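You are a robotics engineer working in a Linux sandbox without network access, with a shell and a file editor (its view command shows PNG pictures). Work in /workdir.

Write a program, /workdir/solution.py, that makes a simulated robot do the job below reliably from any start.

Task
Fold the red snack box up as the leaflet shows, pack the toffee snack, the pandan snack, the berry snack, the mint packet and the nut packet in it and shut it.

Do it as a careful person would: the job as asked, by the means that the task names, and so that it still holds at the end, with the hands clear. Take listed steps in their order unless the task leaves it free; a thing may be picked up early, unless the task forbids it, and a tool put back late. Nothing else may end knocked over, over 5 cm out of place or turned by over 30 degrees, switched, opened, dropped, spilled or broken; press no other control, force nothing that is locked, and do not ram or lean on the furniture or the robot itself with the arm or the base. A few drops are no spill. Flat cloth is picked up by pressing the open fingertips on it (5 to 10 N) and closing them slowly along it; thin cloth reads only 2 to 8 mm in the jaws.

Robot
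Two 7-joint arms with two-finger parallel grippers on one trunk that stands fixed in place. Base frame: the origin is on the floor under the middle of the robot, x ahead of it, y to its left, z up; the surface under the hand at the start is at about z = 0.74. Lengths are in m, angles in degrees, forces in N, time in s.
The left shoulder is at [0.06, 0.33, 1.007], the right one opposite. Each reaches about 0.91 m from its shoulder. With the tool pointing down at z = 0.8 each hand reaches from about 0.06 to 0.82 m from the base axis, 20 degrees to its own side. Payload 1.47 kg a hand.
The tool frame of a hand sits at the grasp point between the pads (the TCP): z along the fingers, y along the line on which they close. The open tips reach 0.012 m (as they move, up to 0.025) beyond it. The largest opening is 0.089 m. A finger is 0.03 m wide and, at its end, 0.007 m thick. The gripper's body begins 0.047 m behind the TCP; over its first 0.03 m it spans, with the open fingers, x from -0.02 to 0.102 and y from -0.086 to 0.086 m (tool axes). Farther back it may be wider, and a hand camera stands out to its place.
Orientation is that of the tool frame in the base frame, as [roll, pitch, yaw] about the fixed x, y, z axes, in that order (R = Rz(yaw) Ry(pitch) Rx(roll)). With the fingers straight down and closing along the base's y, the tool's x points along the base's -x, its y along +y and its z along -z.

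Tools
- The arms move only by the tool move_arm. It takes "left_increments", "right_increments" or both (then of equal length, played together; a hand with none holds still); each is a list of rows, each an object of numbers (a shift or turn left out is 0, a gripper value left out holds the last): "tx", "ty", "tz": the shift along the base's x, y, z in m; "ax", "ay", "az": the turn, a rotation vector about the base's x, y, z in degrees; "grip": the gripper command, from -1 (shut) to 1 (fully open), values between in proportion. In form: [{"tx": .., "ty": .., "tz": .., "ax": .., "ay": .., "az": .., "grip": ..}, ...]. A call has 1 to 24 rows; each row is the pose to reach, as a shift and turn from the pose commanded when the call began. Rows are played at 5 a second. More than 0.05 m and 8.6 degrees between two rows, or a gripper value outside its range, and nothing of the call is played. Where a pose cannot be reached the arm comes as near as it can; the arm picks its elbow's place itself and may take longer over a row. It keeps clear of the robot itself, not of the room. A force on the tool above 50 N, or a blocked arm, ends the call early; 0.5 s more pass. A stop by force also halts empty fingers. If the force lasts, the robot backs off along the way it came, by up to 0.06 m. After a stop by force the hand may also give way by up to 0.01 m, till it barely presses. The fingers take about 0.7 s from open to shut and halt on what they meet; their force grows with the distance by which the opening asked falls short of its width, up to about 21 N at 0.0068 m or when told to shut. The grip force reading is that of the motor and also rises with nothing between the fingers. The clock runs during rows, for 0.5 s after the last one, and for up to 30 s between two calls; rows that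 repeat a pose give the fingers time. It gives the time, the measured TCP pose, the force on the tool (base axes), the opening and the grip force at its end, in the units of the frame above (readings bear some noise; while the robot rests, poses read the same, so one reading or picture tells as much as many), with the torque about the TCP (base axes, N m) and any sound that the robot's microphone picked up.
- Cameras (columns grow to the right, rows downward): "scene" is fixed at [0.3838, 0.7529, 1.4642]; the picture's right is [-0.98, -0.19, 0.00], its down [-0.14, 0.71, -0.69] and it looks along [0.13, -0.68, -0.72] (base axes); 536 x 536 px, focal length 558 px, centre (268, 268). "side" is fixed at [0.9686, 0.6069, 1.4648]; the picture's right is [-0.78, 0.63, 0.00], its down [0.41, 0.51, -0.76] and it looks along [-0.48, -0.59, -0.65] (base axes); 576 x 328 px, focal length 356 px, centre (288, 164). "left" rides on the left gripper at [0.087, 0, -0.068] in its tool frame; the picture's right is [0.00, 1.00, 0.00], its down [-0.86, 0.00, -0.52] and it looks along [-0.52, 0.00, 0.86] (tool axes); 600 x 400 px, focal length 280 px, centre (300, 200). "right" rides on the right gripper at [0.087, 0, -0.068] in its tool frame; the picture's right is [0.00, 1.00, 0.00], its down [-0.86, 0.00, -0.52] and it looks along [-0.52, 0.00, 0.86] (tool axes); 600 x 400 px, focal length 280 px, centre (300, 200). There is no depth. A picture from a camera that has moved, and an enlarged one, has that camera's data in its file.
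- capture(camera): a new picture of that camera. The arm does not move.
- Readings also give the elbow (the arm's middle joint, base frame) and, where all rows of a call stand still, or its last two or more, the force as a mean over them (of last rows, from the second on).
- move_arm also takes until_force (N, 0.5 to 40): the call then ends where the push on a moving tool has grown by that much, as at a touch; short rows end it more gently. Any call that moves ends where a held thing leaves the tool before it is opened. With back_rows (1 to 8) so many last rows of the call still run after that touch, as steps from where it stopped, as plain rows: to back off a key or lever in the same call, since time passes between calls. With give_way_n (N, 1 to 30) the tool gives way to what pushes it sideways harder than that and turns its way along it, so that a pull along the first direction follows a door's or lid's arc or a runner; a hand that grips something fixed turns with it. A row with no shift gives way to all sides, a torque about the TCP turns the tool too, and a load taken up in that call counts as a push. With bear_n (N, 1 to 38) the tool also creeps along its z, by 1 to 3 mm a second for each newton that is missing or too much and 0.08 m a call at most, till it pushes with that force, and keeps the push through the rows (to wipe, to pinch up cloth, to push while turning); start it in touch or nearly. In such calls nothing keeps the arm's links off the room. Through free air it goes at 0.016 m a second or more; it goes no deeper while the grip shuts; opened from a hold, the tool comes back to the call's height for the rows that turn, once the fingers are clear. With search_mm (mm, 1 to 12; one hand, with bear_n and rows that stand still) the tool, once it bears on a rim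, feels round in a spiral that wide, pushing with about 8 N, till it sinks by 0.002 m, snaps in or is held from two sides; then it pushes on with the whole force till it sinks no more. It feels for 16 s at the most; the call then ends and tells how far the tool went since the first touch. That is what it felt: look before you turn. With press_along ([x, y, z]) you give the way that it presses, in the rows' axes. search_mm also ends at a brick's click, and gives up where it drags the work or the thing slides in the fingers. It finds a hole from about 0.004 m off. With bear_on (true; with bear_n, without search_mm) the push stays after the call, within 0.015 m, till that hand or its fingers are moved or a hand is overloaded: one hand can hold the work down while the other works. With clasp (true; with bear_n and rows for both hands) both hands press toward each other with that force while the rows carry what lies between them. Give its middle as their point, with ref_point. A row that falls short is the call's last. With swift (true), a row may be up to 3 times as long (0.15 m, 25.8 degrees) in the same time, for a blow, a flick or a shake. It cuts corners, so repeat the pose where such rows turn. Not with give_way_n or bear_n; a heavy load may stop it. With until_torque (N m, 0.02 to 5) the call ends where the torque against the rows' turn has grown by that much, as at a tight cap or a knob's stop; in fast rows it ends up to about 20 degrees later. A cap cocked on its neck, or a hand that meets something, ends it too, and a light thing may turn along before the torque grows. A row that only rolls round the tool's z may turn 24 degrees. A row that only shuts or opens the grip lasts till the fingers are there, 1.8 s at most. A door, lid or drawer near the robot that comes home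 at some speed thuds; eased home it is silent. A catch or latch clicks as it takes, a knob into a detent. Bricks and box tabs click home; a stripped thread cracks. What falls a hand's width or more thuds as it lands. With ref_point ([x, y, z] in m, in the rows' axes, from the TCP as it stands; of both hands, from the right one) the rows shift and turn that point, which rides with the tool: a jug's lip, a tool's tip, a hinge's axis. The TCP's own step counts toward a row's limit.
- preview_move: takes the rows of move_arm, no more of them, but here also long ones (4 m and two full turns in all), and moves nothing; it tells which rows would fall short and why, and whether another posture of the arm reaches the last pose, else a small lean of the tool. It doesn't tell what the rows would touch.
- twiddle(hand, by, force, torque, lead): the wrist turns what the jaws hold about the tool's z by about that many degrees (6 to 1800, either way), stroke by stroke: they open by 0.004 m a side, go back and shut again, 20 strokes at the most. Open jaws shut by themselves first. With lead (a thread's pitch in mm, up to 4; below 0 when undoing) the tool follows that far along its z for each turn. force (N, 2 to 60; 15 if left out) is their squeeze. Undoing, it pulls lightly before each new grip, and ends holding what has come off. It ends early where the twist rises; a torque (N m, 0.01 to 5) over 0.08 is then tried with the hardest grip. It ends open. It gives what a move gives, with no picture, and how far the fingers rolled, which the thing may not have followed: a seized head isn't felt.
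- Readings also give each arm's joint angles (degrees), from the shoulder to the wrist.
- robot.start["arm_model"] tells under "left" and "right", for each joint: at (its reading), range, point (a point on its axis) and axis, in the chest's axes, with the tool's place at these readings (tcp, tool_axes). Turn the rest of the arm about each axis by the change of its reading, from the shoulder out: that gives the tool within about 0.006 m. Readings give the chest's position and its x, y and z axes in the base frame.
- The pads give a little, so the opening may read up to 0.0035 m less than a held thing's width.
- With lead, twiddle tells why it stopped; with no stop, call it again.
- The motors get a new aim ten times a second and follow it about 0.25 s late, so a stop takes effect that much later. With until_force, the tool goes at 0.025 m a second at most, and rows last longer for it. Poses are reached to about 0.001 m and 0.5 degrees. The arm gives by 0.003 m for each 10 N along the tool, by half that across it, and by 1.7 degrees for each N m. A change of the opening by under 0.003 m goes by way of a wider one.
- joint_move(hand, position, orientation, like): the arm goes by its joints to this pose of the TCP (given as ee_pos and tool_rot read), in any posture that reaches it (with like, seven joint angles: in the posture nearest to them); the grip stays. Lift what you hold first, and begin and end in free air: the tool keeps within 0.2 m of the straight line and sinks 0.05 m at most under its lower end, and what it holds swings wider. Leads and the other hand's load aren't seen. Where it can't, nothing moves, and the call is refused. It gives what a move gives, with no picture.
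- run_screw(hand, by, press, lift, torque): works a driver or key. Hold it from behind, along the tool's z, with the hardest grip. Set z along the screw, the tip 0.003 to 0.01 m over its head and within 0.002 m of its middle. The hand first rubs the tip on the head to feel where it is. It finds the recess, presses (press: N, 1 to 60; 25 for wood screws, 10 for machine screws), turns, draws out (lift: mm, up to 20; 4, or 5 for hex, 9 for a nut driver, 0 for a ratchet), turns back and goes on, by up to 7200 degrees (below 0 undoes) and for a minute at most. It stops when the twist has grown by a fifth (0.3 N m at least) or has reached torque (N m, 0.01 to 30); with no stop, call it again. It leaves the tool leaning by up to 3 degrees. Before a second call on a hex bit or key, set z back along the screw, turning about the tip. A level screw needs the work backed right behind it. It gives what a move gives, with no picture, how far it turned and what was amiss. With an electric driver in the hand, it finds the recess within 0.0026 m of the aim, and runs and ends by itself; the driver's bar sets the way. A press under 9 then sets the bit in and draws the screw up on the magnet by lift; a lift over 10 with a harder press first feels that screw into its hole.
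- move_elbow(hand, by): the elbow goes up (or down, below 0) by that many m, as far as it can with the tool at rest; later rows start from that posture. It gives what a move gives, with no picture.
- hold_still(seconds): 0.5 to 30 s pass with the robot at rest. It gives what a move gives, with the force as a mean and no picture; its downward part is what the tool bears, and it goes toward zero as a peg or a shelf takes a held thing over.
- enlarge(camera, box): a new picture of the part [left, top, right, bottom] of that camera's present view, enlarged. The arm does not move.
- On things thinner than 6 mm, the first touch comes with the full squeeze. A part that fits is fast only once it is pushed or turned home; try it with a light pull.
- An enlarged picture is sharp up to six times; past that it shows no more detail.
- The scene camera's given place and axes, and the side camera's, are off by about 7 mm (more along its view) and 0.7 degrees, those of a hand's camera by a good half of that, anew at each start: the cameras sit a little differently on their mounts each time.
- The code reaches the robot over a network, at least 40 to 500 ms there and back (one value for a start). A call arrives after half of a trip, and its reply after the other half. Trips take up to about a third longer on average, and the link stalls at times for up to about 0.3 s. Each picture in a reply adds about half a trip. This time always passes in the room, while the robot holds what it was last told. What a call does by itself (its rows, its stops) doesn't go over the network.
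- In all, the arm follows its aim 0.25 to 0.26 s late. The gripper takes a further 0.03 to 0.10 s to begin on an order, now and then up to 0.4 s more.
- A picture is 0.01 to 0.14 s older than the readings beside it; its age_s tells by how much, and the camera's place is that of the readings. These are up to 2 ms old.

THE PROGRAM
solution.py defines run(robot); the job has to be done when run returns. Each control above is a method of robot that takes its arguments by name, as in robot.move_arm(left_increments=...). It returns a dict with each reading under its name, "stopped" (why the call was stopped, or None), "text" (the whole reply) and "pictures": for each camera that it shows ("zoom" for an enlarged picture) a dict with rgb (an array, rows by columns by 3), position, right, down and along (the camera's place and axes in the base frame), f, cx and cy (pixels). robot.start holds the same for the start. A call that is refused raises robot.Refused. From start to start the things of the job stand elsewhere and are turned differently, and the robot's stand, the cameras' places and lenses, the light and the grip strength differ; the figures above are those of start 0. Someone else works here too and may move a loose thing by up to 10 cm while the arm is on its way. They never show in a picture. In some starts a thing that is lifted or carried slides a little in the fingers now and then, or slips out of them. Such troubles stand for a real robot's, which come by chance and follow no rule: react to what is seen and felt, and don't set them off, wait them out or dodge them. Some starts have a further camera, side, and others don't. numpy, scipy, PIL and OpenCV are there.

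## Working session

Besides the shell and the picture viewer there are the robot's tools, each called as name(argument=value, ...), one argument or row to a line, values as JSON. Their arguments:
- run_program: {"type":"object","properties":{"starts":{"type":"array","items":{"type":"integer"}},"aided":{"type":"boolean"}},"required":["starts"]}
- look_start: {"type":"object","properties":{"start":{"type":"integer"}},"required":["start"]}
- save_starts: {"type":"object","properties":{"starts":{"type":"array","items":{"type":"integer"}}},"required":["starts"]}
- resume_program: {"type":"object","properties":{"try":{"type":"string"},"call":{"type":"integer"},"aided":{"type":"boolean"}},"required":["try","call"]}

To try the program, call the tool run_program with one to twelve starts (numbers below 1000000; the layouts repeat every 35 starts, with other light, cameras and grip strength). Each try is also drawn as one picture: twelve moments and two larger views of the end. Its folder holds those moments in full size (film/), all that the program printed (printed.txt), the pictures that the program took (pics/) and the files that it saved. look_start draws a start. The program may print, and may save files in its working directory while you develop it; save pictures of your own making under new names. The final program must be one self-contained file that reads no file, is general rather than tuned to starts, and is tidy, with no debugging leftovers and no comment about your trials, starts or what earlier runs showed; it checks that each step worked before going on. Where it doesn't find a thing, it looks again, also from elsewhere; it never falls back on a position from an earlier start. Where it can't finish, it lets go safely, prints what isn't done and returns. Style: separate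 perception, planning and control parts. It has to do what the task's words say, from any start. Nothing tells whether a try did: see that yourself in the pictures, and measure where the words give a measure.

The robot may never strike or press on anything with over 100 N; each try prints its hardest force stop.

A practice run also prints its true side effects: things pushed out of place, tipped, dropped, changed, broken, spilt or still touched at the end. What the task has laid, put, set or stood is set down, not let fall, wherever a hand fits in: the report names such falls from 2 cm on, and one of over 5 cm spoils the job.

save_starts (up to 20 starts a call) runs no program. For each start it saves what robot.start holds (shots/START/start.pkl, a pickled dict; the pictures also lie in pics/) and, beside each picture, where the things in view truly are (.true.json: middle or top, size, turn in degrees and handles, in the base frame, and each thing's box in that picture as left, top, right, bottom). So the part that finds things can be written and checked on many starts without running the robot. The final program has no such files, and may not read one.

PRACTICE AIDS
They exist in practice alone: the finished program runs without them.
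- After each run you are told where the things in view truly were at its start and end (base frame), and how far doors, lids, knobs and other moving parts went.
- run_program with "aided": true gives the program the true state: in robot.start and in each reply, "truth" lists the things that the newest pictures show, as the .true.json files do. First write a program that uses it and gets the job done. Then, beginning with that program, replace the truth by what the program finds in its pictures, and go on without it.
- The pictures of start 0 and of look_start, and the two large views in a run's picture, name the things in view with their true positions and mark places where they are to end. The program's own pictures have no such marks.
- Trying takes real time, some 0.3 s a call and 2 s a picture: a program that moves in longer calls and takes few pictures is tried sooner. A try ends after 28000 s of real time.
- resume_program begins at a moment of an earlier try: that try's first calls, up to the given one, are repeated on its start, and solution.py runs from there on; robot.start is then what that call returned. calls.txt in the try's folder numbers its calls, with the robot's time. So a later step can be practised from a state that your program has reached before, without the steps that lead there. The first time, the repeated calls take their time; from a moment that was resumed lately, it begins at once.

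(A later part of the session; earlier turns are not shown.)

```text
truly, parts that move: red snack box left lid wing turns from 90 (shut) to 0 (open) degrees: 0 at the start, 0 to 160.1 on the way, 93.1 at the end; red snack box left back ear turns from 90 (shut) to 0 (open) degrees: 0 at the start, -40.2 to 144.4 on the way, 89.5 at the end; red snack box lid turns from 90 (shut) to 0 (open) degrees: 0 at the start, -0.1 to 92 on the way, 91.8 at the end; red snack box back wall turns from 90 (shut) to 0 (open) degrees: -0 at the start, -0.1 to 90.5 on the way, 87.6 at the end; red snack box left side turns from 90 (shut) to 0 (open) degrees: 0 at the start, 0 to 149.9 on the way, 89.5 at the end; red snack box lid flap turns from 90 (shut) to 0 (open) degrees: 0 at the start, 0 to 131.6 on the way, 87.9 at the end; red snack box right lid wing turns from 90 (shut) to 0 (open) degrees: 0 at the start, 0 to 165.2 on the way, 95.9 at the end; red snack box left front ear turns from 90 (shut) to 0 (open) degrees: -0 at the start, -40.2 to 139.3 on the way, 89.6 at the end

start 19: the program ran to its end; ended at 949 s after 475 calls; force stops 0; side effects: none; picture: runs/063_start19/film.png
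truly, at the start (base frame, m): red snack box middle [0.603, -0.002, 0.741], turned 11.0 degrees; toffee snack middle [0.507, -0.207, 0.749], turned -94.0 degrees; red snack box inside top [0.603, 0.0, 0.743], turned 11.0 degrees; pandan snack middle [0.674, -0.269, 0.749], turned -86.0 degrees; berry snack middle [0.804, -0.254, 0.749], turned 1.0 degrees; mint packet middle [0.533, 0.402, 0.749], turned -75.0 degrees; nut packet middle [0.619, 0.438, 0.75], turned -38.0 degrees; red snack box left lid wing middle [0.456, 0.188, 0.741], turned to 0.0 degrees (shut 90.0, open 0.0); red snack box left back ear middle [0.466, 0.08, 0.741], turned to 0.0 degrees (shut 90.0, open 0.0); red snack box lid middle [0.562, 0.205, 0.741], turned to -0.0 degrees (shut 90.0, open 0.0); red snack box lid flap middle [0.542, 0.302, 0.741], turned to 0.0 degrees (shut 90.0, open 0.0); red snack box left front ear middle [0.509, -0.13, 0.741], turned to -0.0 degrees (shut 90.0, open 0.0); red snack box back wall middle [0.582, 0.104, 0.741], turned to -0.0 degrees (shut 90.0, open 0.0); red snack box left side middle [0.487, -0.025, 0.741], turned to 0.0 degrees (shut 90.0, open 0.0); red snack box right lid wing middle [0.666, 0.23, 0.741], turned to 0.0 degrees (shut 90.0, open 0.0); red snack box wall top middle [0.63, -0.137, 0.741], turned to -0.0 degrees (shut 90.0, open 0.0)
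truly, at the end (base frame, m): red snack box middle [0.586, -0.065, 0.741], turned 2.0 degrees; toffee snack middle [0.62, -0.054, 0.752], turned -88.0 degrees; pandan snack middle [0.551, -0.059, 0.752], turned -88.0 degrees; berry snack middle [0.617, -0.052, 0.77], turned 93.0 degrees; mint packet middle [0.552, -0.08, 0.77], turned -87.0 degrees; nut packet middle [0.551, -0.035, 0.771], turned -88.0 degrees; red snack box wall top middle [0.589, -0.144, 0.795], turned to 80.8 degrees (shut 90.0, open 0.0); red snack box left front ear middle [0.527, -0.146, 0.768], turned to 89.6 degrees (shut 90.0, open 0.0); red snack box lid middle [0.586, -0.058, 0.793], turned to 93.2 degrees (shut 90.0, open 0.0); red snack box lid flap middle [0.589, -0.135, 0.77], turned to 86.6 degrees (shut 90.0, open 0.0); red snack box inner wall middle [0.589, -0.14, 0.769], turned to 98.3 degrees (shut 90.0, open 0.0); red snack box front wall middle [0.589, -0.147, 0.768], turned to 89.5 degrees (shut 90.0, open 0.0); red snack box left lid wing middle [0.5, -0.064, 0.773], turned to 93.4 degrees (shut 90.0, open 0.0); red snack box left side middle [0.495, -0.068, 0.768], turned to 89.6 degrees (shut 90.0, open 0.0); red snack box right front ear middle [0.651, -0.141, 0.768], turned to 89.6 degrees (shut 90.0, open 0.0); red snack box back wall middle [0.583, 0.018, 0.768], turned to 87.7 degrees (shut 90.0, open 0.0)
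truly, parts that move: red snack box left lid wing turns from 90 (shut) to 0 (open) degrees: 0 at the start, 0 to 160.1 on the way, 93.4 at the end; red snack box left back ear turns from 90 (shut) to 0 (open) degrees: 0 at the start, -23 to 146.6 on the way, 84.3 at the end; red snack box lid turns from 90 (shut) to 0 (open) degrees: -0 at the start, -0.2 to 93.4 on the way, 93.2 at the end; red snack box lid flap turns from 90 (shut) to 0 (open) degrees: 0 at the start, 0 to 131.9 on the way, 86.6 at the end; red snack box left front ear turns from 90 (shut) to 0 (open) degrees: -0 at the start, -23 to 141.9 on the way, 89.6 at the end; red snack box back wall turns from 90 (shut) to 0 (open) degrees: -0 at the start, -0.1 to 90.5 on the way, 87.7 at the end; red snack box left side turns from 90 (shut) to 0 (open) degrees: 0 at the start, 0 to 144.6 on the way, 89.6 at the end; red snack box right lid wing turns from 90 (shut) to 0 (open) degrees: 0 at the start, 0 to 166 on the way, 96.6 at the end

start 20: the program ran to its end; ended at 507 s after 326 calls; force stops 1, the hardest at 50 N; side effects: none; picture: runs/063_start20/film.png
truly, at the start (base frame, m): red snack box middle [0.564, 0.114, 0.741], turned 37.0 degrees; toffee snack middle [0.485, -0.218, 0.749], turned -60.0 degrees; red snack box inside top [0.563, 0.115, 0.743], turned 37.0 degrees; pandan snack middle [0.676, -0.243, 0.749], turned -68.0 degrees; berry snack middle [0.708, -0.114, 0.749], turned 71.0 degrees; mint packet middle [0.628, 0.457, 0.749], turned -165.0 degrees; nut packet middle [0.742, 0.533, 0.75], turned -124.0 degrees; red snack box right lid wing middle [0.522, 0.35, 0.741], turned to 0.0 degrees (shut 90.0, open 0.0); red snack box right back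 ear middle [0.595, 0.27, 0.741], turned to 0.0 degrees (shut 90.0, open 0.0); red snack box lid middle [0.438, 0.284, 0.741], turned to 0.0 degrees (shut 90.0, open 0.0); red snack box back wall middle [0.499, 0.201, 0.741], turned to -0.0 degrees (shut 90.0, open 0.0); red snack box right side middle [0.659, 0.184, 0.741], turned to -0.0 degrees (shut 90.0, open 0.0); red snack box lid flap middle [0.379, 0.363, 0.741], turned to 0.0 degrees (shut 90.0, open 0.0); red snack box left lid wing middle [0.35, 0.222, 0.741], turned to 0.0 degrees (shut 90.0, open 0.0); red snack box left back ear middle [0.405, 0.13, 0.741], turned to 0.0 degrees (shut 90.0, open 0.0); red snack box right front ear middle [0.723, 0.098, 0.741], turned to -0.0 degrees (shut 90.0, open 0.0)
truly, at the end (base frame, m): red snack box middle [0.477, -0.003, 0.741], turned 1.0 degrees; toffee snack middle [0.498, -0.32, 0.749], turned 0.0 degrees; red snack box inside top [0.477, -0.002, 0.743], turned 1.0 degrees; pandan snack middle [0.676, -0.243, 0.749], turned -68.0 degrees; berry snack middle [0.707, -0.127, 0.749], turned 76.0 degrees; mint packet middle [0.628, 0.457, 0.749], turned -165.0 degrees; nut packet middle [0.742, 0.533, 0.75], turned -124.0 degrees; red snack box inner wall middle [0.479, -0.11, 0.811], turned to 56.5 degrees (shut 90.0, open 0.0); red snack box wall top middle [0.479, -0.121, 0.785], turned to 13.0 degrees (shut 90.0, open 0.0); red snack box front wall middle [0.478, -0.102, 0.762], turned to 49.4 degrees (shut 90.0, open 0.0); red snack box right front ear middle [0.544, -0.085, 0.771], turned to 81.6 degrees (shut 90.0, open 0.0); red snack box left front ear middle [0.412, -0.087, 0.771], turned to 81.6 degrees (shut 90.0, open 0.0); red snack box lid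 middle [0.473, 0.208, 0.742], turned to -0.0 degrees (shut 90.0, open 0.0); red snack box right side middle [0.571, -0.002, 0.768], turned to 83.4 degrees (shut 90.0, open 0.0); red snack box left side middle [0.382, -0.005, 0.768], turned to 83.4 degrees (shut 90.0, open 0.0); red snack box lid flap middle [0.471, 0.306, 0.742], turned to 0.2 degrees (shut 90.0, open 0.0)
truly, parts that move: red snack box right lid wing turns from 90 (shut) to 0 (open) degrees: 0 at the start, 0 to 0.2 on the way, 0.2 at the end; red snack box right back ear turns from 90 (shut) to 0 (open) degrees: 0 at the start, -30.6 to 148.3 on the way, 83.5 at the end; red snack box lid turns from 90 (shut) to 0 (open) degrees: 0 at the start, -0.2 to 0.1 on the way, -0 at the end; red snack box back wall turns from 90 (shut) to 0 (open) degrees: -0 at the start, -0.1 to 0.4 on the way, 0 at the end; red snack box right side turns from 90 (shut) to 0 (open) degrees: -0 at the start, -0 to 147.6 on the way, 83.4 at the end; red snack box lid flap turns from 90 (shut) to 0 (open) degrees: 0 at the start, 0 to 0.3 on the way, 0.2 at the end; red snack box left lid wing turns from 90 (shut) to 0 (open) degrees: 0 at the start, 0 to 0 on the way, -0 at the end; red snack box left back ear turns from 90 (shut) to 0 (open) degrees: 0 at the start, -42.4 to 148.4 on the way, 85 at the end
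GIVEN UP Hopeless('the front wall does not lock')

start 22: the program ran to its end; ended at 820 s after 461 calls; force stops 1, the hardest at 50 N; side effects: none; picture: runs/063_start22/film.png
truly, at the start (base frame, m): red snack box middle [0.58, -0.018, 0.741], turned 30.0 degrees; toffee snack middle [0.573, -0.297, 0.749], turned 110.0 degrees; red snack box inside top [0.579, -0.017, 0.743], turned 30.0 degrees; pandan snack middle [0.539, -0.457, 0.749], turned -47.0 degrees; berry snack middle [0.781, -0.306, 0.749], turned -54.0 degrees; mint packet middle [0.47, 0.434, 0.749], turned -170.0 degrees; nut packet middle [0.685, 0.249, 0.75], turned -87.0 degrees; red snack box lid middle [0.475, 0.165, 0.741], turned to -0.0 degrees (shut 90.0, open 0.0); red snack box left lid wing middle [0.38, 0.115, 0.741], turned to 0.0 degrees (shut 90.0, open 0.0); red snack box lid flap middle [0.427, 0.251, 0.741], turned to 0.0 degrees (shut 90.0, open 0.0); red snack box back wall middle [0.526, 0.076, 0.741], turned to -0.0 degrees (shut 90.0, open 0.0); red snack box left back ear middle [0.424, 0.017, 0.741], turned to 0.0 degrees (shut 90.0, open 0.0); red snack box right lid wing middle [0.567, 0.221, 0.741], turned to 0.0 degrees (shut 90.0, open 0.0); red snack box right back ear middle [0.629, 0.134, 0.741], turned to 0.0 degrees (shut 90.0, open 0.0); red snack box left side middle [0.477, -0.077, 0.741], turned to 0.0 degrees (shut 90.0, open 0.0); red snack box left front ear middle [0.531, -0.17, 0.741], turned to -0.0 degrees (shut 90.0, open 0.0)
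truly, at the end (base frame, m): red snack box middle [0.538, -0.011, 0.741], turned 2.0 degrees; toffee snack middle [0.573, 0.001, 0.752], turned -88.0 degrees; red snack box inside top [0.538, -0.009, 0.743], turned 2.0 degrees; pandan snack middle [0.505, -0.003, 0.752], turned 93.0 degrees; berry snack middle [0.575, -0.001, 0.77], turned 95.0 degrees; mint packet middle [0.505, -0.028, 0.77], turned 93.0 degrees; nut packet middle [0.504, 0.024, 0.771], turned -88.0 degrees; red snack box wall top middle [0.541, -0.089, 0.795], turned to 81.5 degrees (shut 90.0, open 0.0); red snack box lid middle [0.538, -0.004, 0.795], turned to 91.9 degrees (shut 90.0, open 0.0); red snack box lid flap middle [0.541, -0.081, 0.774], turned to 87.8 degrees (shut 90.0, open 0.0); red snack box left front ear middle [0.479, -0.091, 0.768], turned to 89.6 degrees (shut 90.0, open 0.0); red snack box inner wall middle [0.541, -0.085, 0.769], turned to 97.7 degrees (shut 90.0, open 0.0); red snack box front wall middle [0.541, -0.092, 0.768], turned to 89.5 degrees (shut 90.0, open 0.0); red snack box left lid wing middle [0.452, -0.01, 0.775], turned to 93.2 degrees (shut 90.0, open 0.0); red snack box left side middle [0.447, -0.014, 0.768], turned to 89.6 degrees (shut 90.0, open 0.0); red snack box right front ear middle [0.604, -0.087, 0.768], turned to 89.6 degrees (shut 90.0, open 0.0)
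truly, parts that move: red snack box lid turns from 90 (shut) to 0 (open) degrees: -0 at the start, -0.4 to 92.6 on the way, 91.9 at the end; red snack box left lid wing turns from 90 (shut) to 0 (open) degrees: 0 at the start, 0 to 160.3 on the way, 93.2 at the end; red snack box lid flap turns from 90 (shut) to 0 (open) degrees: 0 at the start, 0 to 129.7 on the way, 87.8 at the end; red snack box back wall turns from 90 (shut) to 0 (open) degrees: -0 at the start, -0.1 to 90.5 on the way, 87.6 at the end; red snack box left back ear turns from 90 (shut) to 0 (open) degrees: 0 at the start, -40.6 to 147.2 on the way, 89.5 at the end; red snack box right lid wing turns from 90 (shut) to 0 (open) degrees: 0 at the start, 0 to 166.7 on the way, 96.7 at the end; red snack box right back ear turns from 90 (shut) to 0 (open) degrees: 0 at the start, -27.9 to 147 on the way, 89.5 at the end; red snack box left side turns from 90 (shut) to 0 (open) degrees: 0 at the start, 0 to 150 on the way, 89.6 at the end

start 23: the program ran to its end; ended at 753 s after 429 calls; force stops 1, the hardest at 50 N; side effects: none; picture: runs/063_start23/film.png
truly, at the start (base frame, m): red snack box middle [0.618, 0.033, 0.741], turned -24.0 degrees; toffee snack middle [0.639, -0.408, 0.749], turned 62.0 degrees; red snack box inside top [0.619, 0.035, 0.743], turned -24.0 degrees; pandan snack middle [0.544, -0.245, 0.749], turned -13.0 degrees; berry snack middle [0.744, -0.261, 0.749], turned -95.0 degrees; mint packet middle [0.707, 0.529, 0.749], turned -68.0 degrees; nut packet middle [0.618, 0.456, 0.75], turned -64.0 degrees; red snack box inner wall middle [0.55, -0.12, 0.741], turned to -0.0 degrees (shut 90.0, open 0.0); red snack box wall top middle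 [0.562, -0.093, 0.741], turned to -0.0 degrees (shut 90.0, open 0.0); red snack box left front ear middle [0.467, -0.017, 0.741], turned to -0.0 degrees (shut 90.0, open 0.0); red snack box front wall middle [0.574, -0.066, 0.741], turned to -0.0 degrees (shut 90.0, open 0.0); red snack box left back ear middle [0.555, 0.18, 0.741], turned to 0.0 degrees (shut 90.0, open 0.0); red snack box left side middle [0.51, 0.082, 0.741], turned to 0.0 degrees (shut 90.0, open 0.0); red snack box right front ear middle [0.682, -0.113, 0.741], turned to -0.0 degrees (shut 90.0, open 0.0); red snack box left lid wing middle [0.608, 0.273, 0.741], turned to 0.0 degrees (shut 90.0, open 0.0); red snack box back wall middle [0.663, 0.132, 0.741], turned to -0.0 degrees (shut 90.0, open 0.0)
truly, at the end (base frame, m): red snack box middle [0.585, -0.085, 0.741], turned -2.0 degrees; toffee snack middle [0.621, -0.076, 0.752], turned 88.0 degrees; red snack box inside top [0.585, -0.083, 0.743], turned -2.0 degrees; pandan snack middle [0.552, -0.076, 0.752], turned 88.0 degrees; berry snack middle [0.619, -0.077, 0.77], turned -91.0 degrees; mint packet middle [0.552, -0.1, 0.77], turned -92.0 degrees; nut packet middle [0.553, -0.052, 0.771], turned -91.0 degrees; red snack box wall top middle [0.583, -0.163, 0.795], turned to 81.1 degrees (shut 90.0, open 0.0); red snack box left front ear middle [0.521, -0.161, 0.768], turned to 89.6 degrees (shut 90.0, open 0.0); red snack box lid middle [0.586, -0.078, 0.796], turned to 91.6 degrees (shut 90.0, open 0.0); red snack box lid flap middle [0.583, -0.155, 0.774], turned to 88.0 degrees (shut 90.0, open 0.0); red snack box inner wall middle [0.583, -0.159, 0.769], turned to 98.0 degrees (shut 90.0, open 0.0); red snack box front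 wall middle [0.583, -0.167, 0.768], turned to 89.5 degrees (shut 90.0, open 0.0); red snack box left lid wing middle [0.5, -0.079, 0.775], turned to 93.1 degrees (shut 90.0, open 0.0); red snack box left side middle [0.494, -0.082, 0.768], turned to 89.5 degrees (shut 90.0, open 0.0); red snack box right front ear middle [0.645, -0.165, 0.768], turned to 89.6 degrees (shut 90.0, open 0.0)
truly, parts that move: red snack box inner wall turns from 90 (shut) to 0 (open) degrees: -0 at the start, -0 to 122.7 on the way, 98 at the end; red snack box wall top turns from 90 (shut) to 0 (open) degrees: -0 at the start, -0 to 81.8 on the way, 81.1 at the end; red snack box left front ear turns from 90 (shut) to 0 (open) degrees: -0 at the start, -28.1 to 138 on the way, 89.6 at the end; red snack box front wall turns from 90 (shut) to 0 (open) degrees: -0 at the start, -0 to 93.6 on the way, 89.5 at the end; red snack box left back ear turns from 90 (shut) to 0 (open) degrees: 0 at the start, -28 to 146.9 on the way, 89.5 at the end; red snack box left side turns from 90 (shut) to 0 (open) degrees: 0 at the start, 0 to 147 on the way, 89.5 at the end; red snack box right front ear turns from 90 (shut) to 0 (open) degrees: -0 at the start, -27.9 to 140.5 on the way, 89.6 at the end; red snack box left lid wing turns from 90 (shut) to 0 (open) degrees: 0 at the start, 0 to 160.2 on the way, 93.1 at the end

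start 25: the program ran to its end; ended at 803 s after 497 calls; force stops 1, the hardest at 50 N; side effects: none; picture: runs/063_start25/film.png
truly, at the start (base frame, m): red snack box middle [0.491, -0.093, 0.741], turned -15.0 degrees; toffee snack middle [0.394, -0.383, 0.749], turned 116.0 degrees; red snack box inside top [0.492, -0.091, 0.743], turned -15.0 degrees; pandan snack middle [0.502, -0.424, 0.749], turned -111.0 degrees; berry snack middle [0.611, -0.455, 0.749], turned 87.0 degrees; mint packet middle [0.664, 0.325, 0.749], turned 98.0 degrees; nut packet middle [0.39, 0.275, 0.75], turned 176.0 degrees; red snack box left back ear middle [0.405, 0.042, 0.741], turned to 0.0 degrees (shut 90.0, open 0.0); red snack box left lid wing middle [0.444, 0.143, 0.741], turned to 0.0 degrees (shut 90.0, open 0.0); red snack box inner wall middle [0.447, -0.254, 0.741], turned to -0.0 degrees (shut 90.0, open 0.0); red snack box left side middle [0.377, -0.062, 0.741], turned to 0.0 degrees (shut 90.0, open 0.0); red snack box back wall middle [0.519, 0.012, 0.741], turned to -0.0 degrees (shut 90.0, open 0.0); red snack box wall top middle [0.455, -0.226, 0.741], turned to -0.0 degrees (shut 90.0, open 0.0); red snack box lid middle [0.546, 0.111, 0.741], turned to 0.0 degrees (shut 90.0, open 0.0); red snack box front wall middle [0.463, -0.197, 0.741], turned to -0.0 degrees (shut 90.0, open 0.0); red snack box left front ear middle [0.349, -0.166, 0.741], turned to -0.0 degrees (shut 90.0, open 0.0)
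truly, at the end (base frame, m): red snack box middle [0.425, -0.094, 0.741], turned 1.0 degrees; toffee snack middle [0.458, -0.086, 0.752], turned -90.0 degrees; red snack box inside top [0.425, -0.093, 0.743], turned 1.0 degrees; pandan snack middle [0.393, -0.087, 0.752], turned -90.0 degrees; berry snack middle [0.46, -0.084, 0.77], turned -89.0 degrees; mint packet middle [0.391, -0.109, 0.77], turned 90.0 degrees; nut packet middle [0.392, -0.063, 0.771], turned 91.0 degrees; red snack box wall top middle [0.425, -0.173, 0.795], turned to 77.9 degrees (shut 90.0, open 0.0); red snack box lid middle [0.424, -0.087, 0.794], turned to 92.6 degrees (shut 90.0, open 0.0); red snack box lid flap middle [0.425, -0.165, 0.772], turned to 87.2 degrees (shut 90.0, open 0.0); red snack box inner wall middle [0.425, -0.169, 0.77], turned to 101.1 degrees (shut 90.0, open 0.0); red snack box front wall middle [0.425, -0.176, 0.768], turned to 89.6 degrees (shut 90.0, open 0.0); red snack box left front ear middle [0.363, -0.173, 0.768], turned to 89.6 degrees (shut 90.0, open 0.0); red snack box right front ear middle [0.488, -0.172, 0.768], turned to 89.6 degrees (shut 90.0, open 0.0); red snack box right lid wing middle [0.509, -0.09, 0.774], turned to 96.4 degrees (shut 90.0, open 0.0); red snack box left lid wing middle [0.338, -0.091, 0.774], turned to 92.7 degrees (shut 90.0, open 0.0)
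truly, parts that move: red snack box left back ear turns from 90 (shut) to 0 (open) degrees: 0 at the start, -31.3 to 145.2 on the way, 84.2 at the end; red snack box left lid wing turns from 90 (shut) to 0 (open) degrees: 0 at the start, 0 to 159.9 on the way, 92.7 at the end; red snack box inner wall turns from 90 (shut) to 0 (open) degrees: -0 at the start, -0 to 122.6 on the way, 101.1 at the end; red snack box left side turns from 90 (shut) to 0 (open) degrees: 0 at the start, 0 to 147.8 on the way, 89.6 at the end; red snack box back wall turns from 90 (shut) to 0 (open) degrees: -0 at the start, -0.1 to 90.5 on the way, 87.6 at the end; red snack box wall top turns from 90 (shut) to 0 (open) degrees: -0 at the start, -0 to 81.2 on the way, 77.9 at the end; red snack box lid turns from 90 (shut) to 0 (open) degrees: 0 at the start, -0.2 to 92.6 on the way, 92.6 at the end; red snack box front wall turns from 90 (shut) to 0 (open) degrees: -0 at the start, -0 to 93.3 on the way, 89.6 at the end

start 26: the program ran to its end; ended at 895 s after 447 calls; force stops 0; side effects: none; picture: runs/063_start26/film.png
truly, at the start (base frame, m): red snack box middle [0.597, 0.016, 0.741], turned -12.0 degrees; toffee snack middle [0.563, -0.229, 0.749], turned 2.0 degrees; red snack box inside top [0.598, 0.017, 0.743], turned -12.0 degrees; pandan snack middle [0.651, -0.366, 0.749], turned 167.0 degrees; berry snack middle [0.759, -0.213, 0.749], turned -176.0 degrees; mint packet middle [0.464, 0.297, 0.749], turned 50.0 degrees; nut packet middle [0.605, 0.537, 0.75], turned -44.0 degrees; red snack box left front ear middle [0.459, -0.065, 0.741], turned to -0.0 degrees (shut 90.0, open 0.0); red snack box left back ear middle [0.505, 0.146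, 0.741], turned to 0.0 degrees (shut 90.0, open 0.0); red snack box inner wall middle [0.562, -0.148, 0.741], turned to -0.0 degrees (shut 90.0, open 0.0); red snack box left lid wing middle [0.538, 0.248, 0.741], turned to 0.0 degrees (shut 90.0, open 0.0); red snack box wall top middle [0.568, -0.12, 0.741], turned to -0.0 degrees (shut 90.0, open 0.0); red snack box front wall middle [0.575, -0.09, 0.741], turned to -0.0 degrees (shut 90.0, open 0.0); red snack box left side middle [0.482, 0.04, 0.741], turned to 0.0 degrees (shut 90.0, open 0.0); red snack box back wall middle [0.62, 0.121, 0.741], turned to -0.0 degrees (shut 90.0, open 0.0); red snack box lid middle [0.642, 0.222, 0.741], turned to 0.0 degrees (shut 90.0, open 0.0)
truly, at the end (base frame, m): red snack box middle [0.539, -0.014, 0.741], turned -4.0 degrees; toffee snack middle [0.577, -0.008, 0.752], turned 86.0 degrees; red snack box inside top [0.539, -0.012, 0.743], turned -4.0 degrees; pandan snack middle [0.507, -0.006, 0.752], turned -93.0 degrees; berry snack middle [0.574, -0.007, 0.77], turned -93.0 degrees; mint packet middle [0.507, -0.026, 0.77], turned -93.0 degrees; nut packet middle [0.51, 0.02, 0.771], turned -93.0 degrees; red snack box wall top middle [0.534, -0.093, 0.795], turned to 81.0 degrees (shut 90.0, open 0.0); red snack box left front ear middle [0.472, -0.088, 0.768], turned to 89.6 degrees (shut 90.0, open 0.0); red snack box lid middle [0.54, -0.007, 0.795], turned to 92.0 degrees (shut 90.0, open 0.0); red snack box lid flap middle [0.535, -0.084, 0.773], turned to 87.7 degrees (shut 90.0, open 0.0); red snack box inner wall middle [0.534, -0.089, 0.769], turned to 98.1 degrees (shut 90.0, open 0.0); red snack box front wall middle [0.534, -0.096, 0.768], turned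 to 89.5 degrees (shut 90.0, open 0.0); red snack box left lid wing middle [0.454, -0.005, 0.775], turned to 93.0 degrees (shut 90.0, open 0.0); red snack box left side middle [0.448, -0.008, 0.768], turned to 89.5 degrees (shut 90.0, open 0.0); red snack box right front ear middle [0.596, -0.096, 0.768], turned to 89.6 degrees (shut 90.0, open 0.0)
truly, parts that move: red snack box left front ear turns from 90 (shut) to 0 (open) degrees: -0 at the start, -41.1 to 141.2 on the way, 89.6 at the end; red snack box left back ear turns from 90 (shut) to 0 (open) degrees: 0 at the start, -41.1 to 145.4 on the way, 89.5 at the end; red snack box inner wall turns from 90 (shut) to 0 (open) degrees: -0 at the start, -0 to 123.1 on the way, 98.1 at the end; red snack box left lid wing turns from 90 (shut) to 0 (open) degrees: 0 at the start, 0 to 159.7 on the way, 93 at the end; red snack box wall top turns from 90 (shut) to 0 (open) degrees: -0 at the start, -0 to 81.7 on the way, 81 at the end; red snack box front wall turns from 90 (shut) to 0 (open) degrees: -0 at the start, -0 to 92.4 on the way, 89.5 at the end; red snack box left side turns from 90 (shut) to 0 (open) degrees: 0 at the start, 0 to 150.1 on the way, 89.5 at the end; red snack box back wall turns from 90 (shut) to 0 (open) degrees: -0 at the start, -0.1 to 90.5 on the way, 87.6 at the end

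start 32: the program ran to its end; ended at 789 s after 443 calls; force stops 1, the hardest at 50 N; side effects: none; picture: runs/063_start32/film.png
truly, at the start (base frame, m): red snack box middle [0.657, -0.036, 0.741], turned -7.0 degrees; toffee snack middle [0.488, -0.308, 0.749], turned 78.0 degrees; red snack box inside top [0.657, -0.034, 0.743], turned -7.0 degrees; pandan snack middle [0.5, -0.538, 0.749], turned -56.0 degrees; berry snack middle [0.635, -0.397, 0.749], turned 69.0 degrees; mint packet middle [0.495, 0.358, 0.749], turned 34.0 degrees; nut packet middle [0.419, 0.026, 0.75], turned 102.0 degrees; red snack box left back ear middle [0.553, 0.086, 0.741], turned to 0.0 degrees (shut 90.0, open 0.0); red snack box left lid wing middle [0.577, 0.191, 0.741], turned to 0.0 degrees (shut 90.0, open 0.0); red snack box left side middle [0.54, -0.021, 0.741], turned to 0.0 degrees (shut 90.0, open 0.0); red snack box back wall middle [0.67, 0.072, 0.741], turned to -0.0 degrees (shut 90.0, open 0.0); red snack box left front ear middle [0.527, -0.128, 0.741], turned to -0.0 degrees (shut 90.0, open 0.0); red snack box lid middle [0.683, 0.174, 0.741], turned to 0.0 degrees (shut 90.0, open 0.0); red snack box lid flap middle [0.695, 0.272, 0.741], turned to 0.0 degrees (shut 90.0, open 0.0); red snack box inner wall middle [0.636, -0.202, 0.741], turned to -0.0 degrees (shut 90.0, open 0.0); red snack box wall top middle [0.64, -0.173, 0.741], turned to -0.0 degrees (shut 90.0, open 0.0)
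truly, at the end (base frame, m): red snack box middle [0.476, -0.097, 0.741], turned -1.0 degrees; toffee snack middle [0.51, -0.089, 0.752], turned 89.0 degrees; red snack box inside top [0.476, -0.095, 0.743], turned -1.0 degrees; pandan snack middle [0.443, -0.089, 0.752], turned 88.0 degrees; mint packet middle [0.444, -0.112, 0.77], turned -92.0 degrees; nut packet middle [0.443, -0.066, 0.771], turned 89.0 degrees; red snack box wall top middle [0.474, -0.175, 0.795], turned to 81.3 degrees (shut 90.0, open 0.0); red snack box lid middle [0.476, -0.09, 0.795], turned to 91.9 degrees (shut 90.0, open 0.0); red snack box lid flap middle [0.475, -0.167, 0.774], turned to 87.8 degrees (shut 90.0, open 0.0); red snack box inner wall middle [0.474, -0.171, 0.769], turned to 97.8 degrees (shut 90.0, open 0.0); red snack box front wall middle [0.474, -0.179, 0.768], turned to 89.5 degrees (shut 90.0, open 0.0); red snack box left front ear middle [0.412, -0.174, 0.768], turned to 89.6 degrees (shut 90.0, open 0.0); red snack box right front ear middle [0.537, -0.176, 0.768], turned to 89.6 degrees (shut 90.0, open 0.0); red snack box left lid wing middle [0.39, -0.092, 0.775], turned to 92.9 degrees (shut 90.0, open 0.0); red snack box right lid wing middle [0.561, -0.095, 0.775], turned to 96.2 degrees (shut 90.0, open 0.0); red snack box left side middle [0.384, -0.095, 0.768], turned to 89.5 degrees (shut 90.0, open 0.0)
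truly, parts that move: red snack box left back ear turns from 90 (shut) to 0 (open) degrees: 0 at the start, -28.2 to 147.2 on the way, 84.4 at the end; red snack box left lid wing turns from 90 (shut) to 0 (open) degrees: 0 at the start, 0 to 160 on the way, 92.9 at the end; red snack box left side turns from 90 (shut) to 0 (open) degrees: 0 at the start, 0 to 147.1 on the way, 89.5 at the end; red snack box back wall turns from 90 (shut) to 0 (open) degrees: -0 at the start, -0.1 to 90.1 on the way, 87.6 at the end; red snack box left front ear turns from 90 (shut) to 0 (open) degrees: -0 at the start, -28.3 to 140.9 on the way, 89.6 at the end; red snack box lid turns from 90 (shut) to 0 (open) degrees: 0 at the start, -0.1 to 91.9 on the way, 91.9 at the end; red snack box lid flap turns from 90 (shut) to 0 (open) degrees: 0 at the start, 0 to 130 on the way, 87.8 at the end; red snack box inner wall turns from 90 (shut) to 0 (open) degrees: -0 at the start, -0 to 123.7 on the way, 97.8 at the end

start 103: the program ran to its end; ended at 790 s after 439 calls; force stops 0; side effects: none; picture: runs/063_start103/film.png
truly, at the start (base frame, m): red snack box middle [0.58, -0.169, 0.741], turned -13.0 degrees; toffee snack middle [0.667, -0.507, 0.749], turned -101.0 degrees; red snack box inside top [0.58, -0.168, 0.743], turned -13.0 degrees; pandan snack middle [0.478, -0.459, 0.749], turned 90.0 degrees; berry snack middle [0.799, -0.366, 0.749], turned -14.0 degrees; mint packet middle [0.509, 0.35, 0.749], turned 66.0 degrees; nut packet middle [0.534, 0.443, 0.75], turned 85.0 degrees; red snack box left front ear middle [0.44, -0.246, 0.741], turned to -0.0 degrees (shut 90.0, open 0.0); red snack box left side middle [0.465, -0.142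, 0.741], turned to 0.0 degrees (shut 90.0, open 0.0); red snack box front wall middle [0.555, -0.275, 0.741], turned to -0.0 degrees (shut 90.0, open 0.0); red snack box wall top middle [0.548, -0.304, 0.741], turned to -0.0 degrees (shut 90.0, open 0.0); red snack box inner wall middle [0.541, -0.332, 0.741], turned to -0.0 degrees (shut 90.0, open 0.0); red snack box left back ear middle [0.49, -0.037, 0.741], turned to 0.0 degrees (shut 90.0, open 0.0); red snack box left lid wing middle [0.525, 0.065, 0.741], turned to 0.0 degrees (shut 90.0, open 0.0); red snack box back wall middle [0.605, -0.064, 0.741], turned to -0.0 degrees (shut 90.0, open 0.0); red snack box right front ear middle [0.67, -0.301, 0.741], turned to -0.0 degrees (shut 90.0, open 0.0)
truly, at the end (base frame, m): red snack box middle [0.536, -0.159, 0.741], turned -2.0 degrees; toffee snack middle [0.572, -0.148, 0.752], turned 88.0 degrees; red snack box inside top [0.536, -0.157, 0.743], turned -2.0 degrees; pandan snack middle [0.502, -0.148, 0.752], turned -91.0 degrees; berry snack middle [0.57, -0.149, 0.77], turned 89.0 degrees; mint packet middle [0.504, -0.173, 0.77], turned -91.0 degrees; nut packet middle [0.505, -0.122, 0.771], turned -91.0 degrees; red snack box wall top middle [0.534, -0.237, 0.795], turned to 78.0 degrees (shut 90.0, open 0.0); red snack box lid middle [0.536, -0.152, 0.794], turned to 92.5 degrees (shut 90.0, open 0.0); red snack box left front ear middle [0.471, -0.235, 0.768], turned to 89.6 degrees (shut 90.0, open 0.0); red snack box lid flap middle [0.534, -0.229, 0.772], turned to 87.3 degrees (shut 90.0, open 0.0); red snack box inner wall middle [0.534, -0.233, 0.77], turned to 101.1 degrees (shut 90.0, open 0.0); red snack box front wall middle [0.534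, -0.24, 0.768], turned to 89.6 degrees (shut 90.0, open 0.0); red snack box left lid wing middle [0.45, -0.152, 0.774], turned to 93.1 degrees (shut 90.0, open 0.0); red snack box left side middle [0.444, -0.156, 0.768], turned to 89.5 degrees (shut 90.0, open 0.0); red snack box right front ear middle [0.596, -0.239, 0.768], turned to 89.6 degrees (shut 90.0, open 0.0)
truly, parts that move: red snack box left front ear turns from 90 (shut) to 0 (open) degrees: -0 at the start, -26.9 to 139.2 on the way, 89.6 at the end; red snack box left side turns from 90 (shut) to 0 (open) degrees: 0 at the start, 0 to 146 on the way, 89.5 at the end; red snack box front wall turns from 90 (shut) to 0 (open) degrees: -0 at the start, -0 to 93.4 on the way, 89.6 at the end; red snack box wall top turns from 90 (shut) to 0 (open) degrees: -0 at the start, -0 to 81.7 on the way, 78 at the end; red snack box inner wall turns from 90 (shut) to 0 (open) degrees: -0 at the start, -0 to 122.5 on the way, 101.1 at the end; red snack box left back ear turns from 90 (shut) to 0 (open) degrees: 0 at the start, -26.9 to 146 on the way, 89.5 at the end; red snack box left lid wing turns from 90 (shut) to 0 (open) degrees: 0 at the start, 0 to 160.4 on the way, 93.1 at the end; red snack box back wall turns from 90 (shut) to 0 (open) degrees: -0 at the start, -0.1 to 90.1 on the way, 87.6 at the end

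start 106: the program ran to its end; ended at 803 s after 480 calls; force stops 1, the hardest at 50 N; side effects: none; picture: runs/063_start106/film.png
truly, at the start (base frame, m): red snack box middle [0.465, 0.045, 0.741], turned -4.0 degrees; toffee snack middle [0.53, -0.344, 0.749], turned 90.0 degrees; red snack box inside top [0.465, 0.046, 0.743], turned -4.0 degrees; pandan snack middle [0.411, -0.317, 0.749], turned 142.0 degrees; berry snack middle [0.642, -0.246, 0.749], turned -45.0 degrees; mint packet middle [0.37, 0.378, 0.749], turned -159.0 degrees; nut packet middle [0.486, 0.535, 0.75], turned -150.0 degrees; red snack box inner wall middle [0.453, -0.123, 0.741], turned to -0.0 degrees (shut 90.0, open 0.0); red snack box right front ear middle [0.575, -0.071, 0.741], turned to -0.0 degrees (shut 90.0, open 0.0); red snack box wall top middle [0.455, -0.093, 0.741], turned to -0.0 degrees (shut 90.0, open 0.0); red snack box front wall middle [0.457, -0.063, 0.741], turned to -0.0 degrees (shut 90.0, open 0.0); red snack box left lid wing middle [0.374, 0.266, 0.741], turned to 0.0 degrees (shut 90.0, open 0.0); red snack box left back ear middle [0.355, 0.16, 0.741], turned to 0.0 degrees (shut 90.0, open 0.0); red snack box lid middle [0.481, 0.255, 0.741], turned to 0.0 degrees (shut 90.0, open 0.0); red snack box back wall middle [0.473, 0.152, 0.741], turned to -0.0 degrees (shut 90.0, open 0.0); red snack box lid flap middle [0.488, 0.353, 0.741], turned to 0.0 degrees (shut 90.0, open 0.0)
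truly, at the end (base frame, m): red snack box middle [0.421, -0.03, 0.741], turned -2.0 degrees; red snack box inside top [0.421, -0.028, 0.743], turned -2.0 degrees; pandan snack middle [0.389, -0.019, 0.752], turned -92.0 degrees; berry snack middle [0.459, -0.019, 0.77], turned 89.0 degrees; mint packet middle [0.391, -0.039, 0.77], turned 88.0 degrees; nut packet middle [0.389, 0.006, 0.771], turned 88.0 degrees; red snack box wall top middle [0.418, -0.108, 0.795], turned to 79.4 degrees (shut 90.0, open 0.0); red snack box lid middle [0.421, -0.022, 0.795], turned to 92.2 degrees (shut 90.0, open 0.0); red snack box lid flap middle [0.419, -0.1, 0.773], turned to 87.6 degrees (shut 90.0, open 0.0); red snack box inner wall middle [0.419, -0.104, 0.77], turned to 99.7 degrees (shut 90.0, open 0.0); red snack box front wall middle [0.418, -0.111, 0.768], turned to 89.6 degrees (shut 90.0, open 0.0); red snack box right front ear middle [0.481, -0.11, 0.768], turned to 89.6 degrees (shut 90.0, open 0.0); red snack box left front ear middle [0.356, -0.106, 0.768], turned to 89.6 degrees (shut 90.0, open 0.0); red snack box right lid wing middle [0.506, -0.029, 0.774], turned to 96.2 degrees (shut 90.0, open 0.0); red snack box left lid wing middle [0.335, -0.023, 0.774], turned to 93.0 degrees (shut 90.0, open 0.0); red snack box right side middle [0.513, -0.033, 0.768], turned to 89.6 degrees (shut 90.0, open 0.0)
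truly, parts that move: red snack box inner wall turns from 90 (shut) to 0 (open) degrees: -0 at the start, -0 to 123.4 on the way, 99.7 at the end; red snack box right front ear turns from 90 (shut) to 0 (open) degrees: -0 at the start, -34.4 to 143.1 on the way, 89.6 at the end; red snack box wall top turns from 90 (shut) to 0 (open) degrees: -0 at the start, -0 to 82.7 on the way, 79.4 at the end; red snack box front wall turns from 90 (shut) to 0 (open) degrees: -0 at the start, -0 to 92.8 on the way, 89.6 at the end; red snack box left lid wing turns from 90 (shut) to 0 (open) degrees: 0 at the start, 0 to 160.2 on the way, 93 at the end; red snack box left back ear turns from 90 (shut) to 0 (open) degrees: 0 at the start, -38.1 to 145.5 on the way, 84.2 at the end; red snack box lid turns from 90 (shut) to 0 (open) degrees: 0 at the start, -0.2 to 92.2 on the way, 92.2 at the end; red snack box back wall turns from 90 (shut) to 0 (open) degrees: -0 at the start, -0.1 to 90.4 on the way, 87.6 at the end
```

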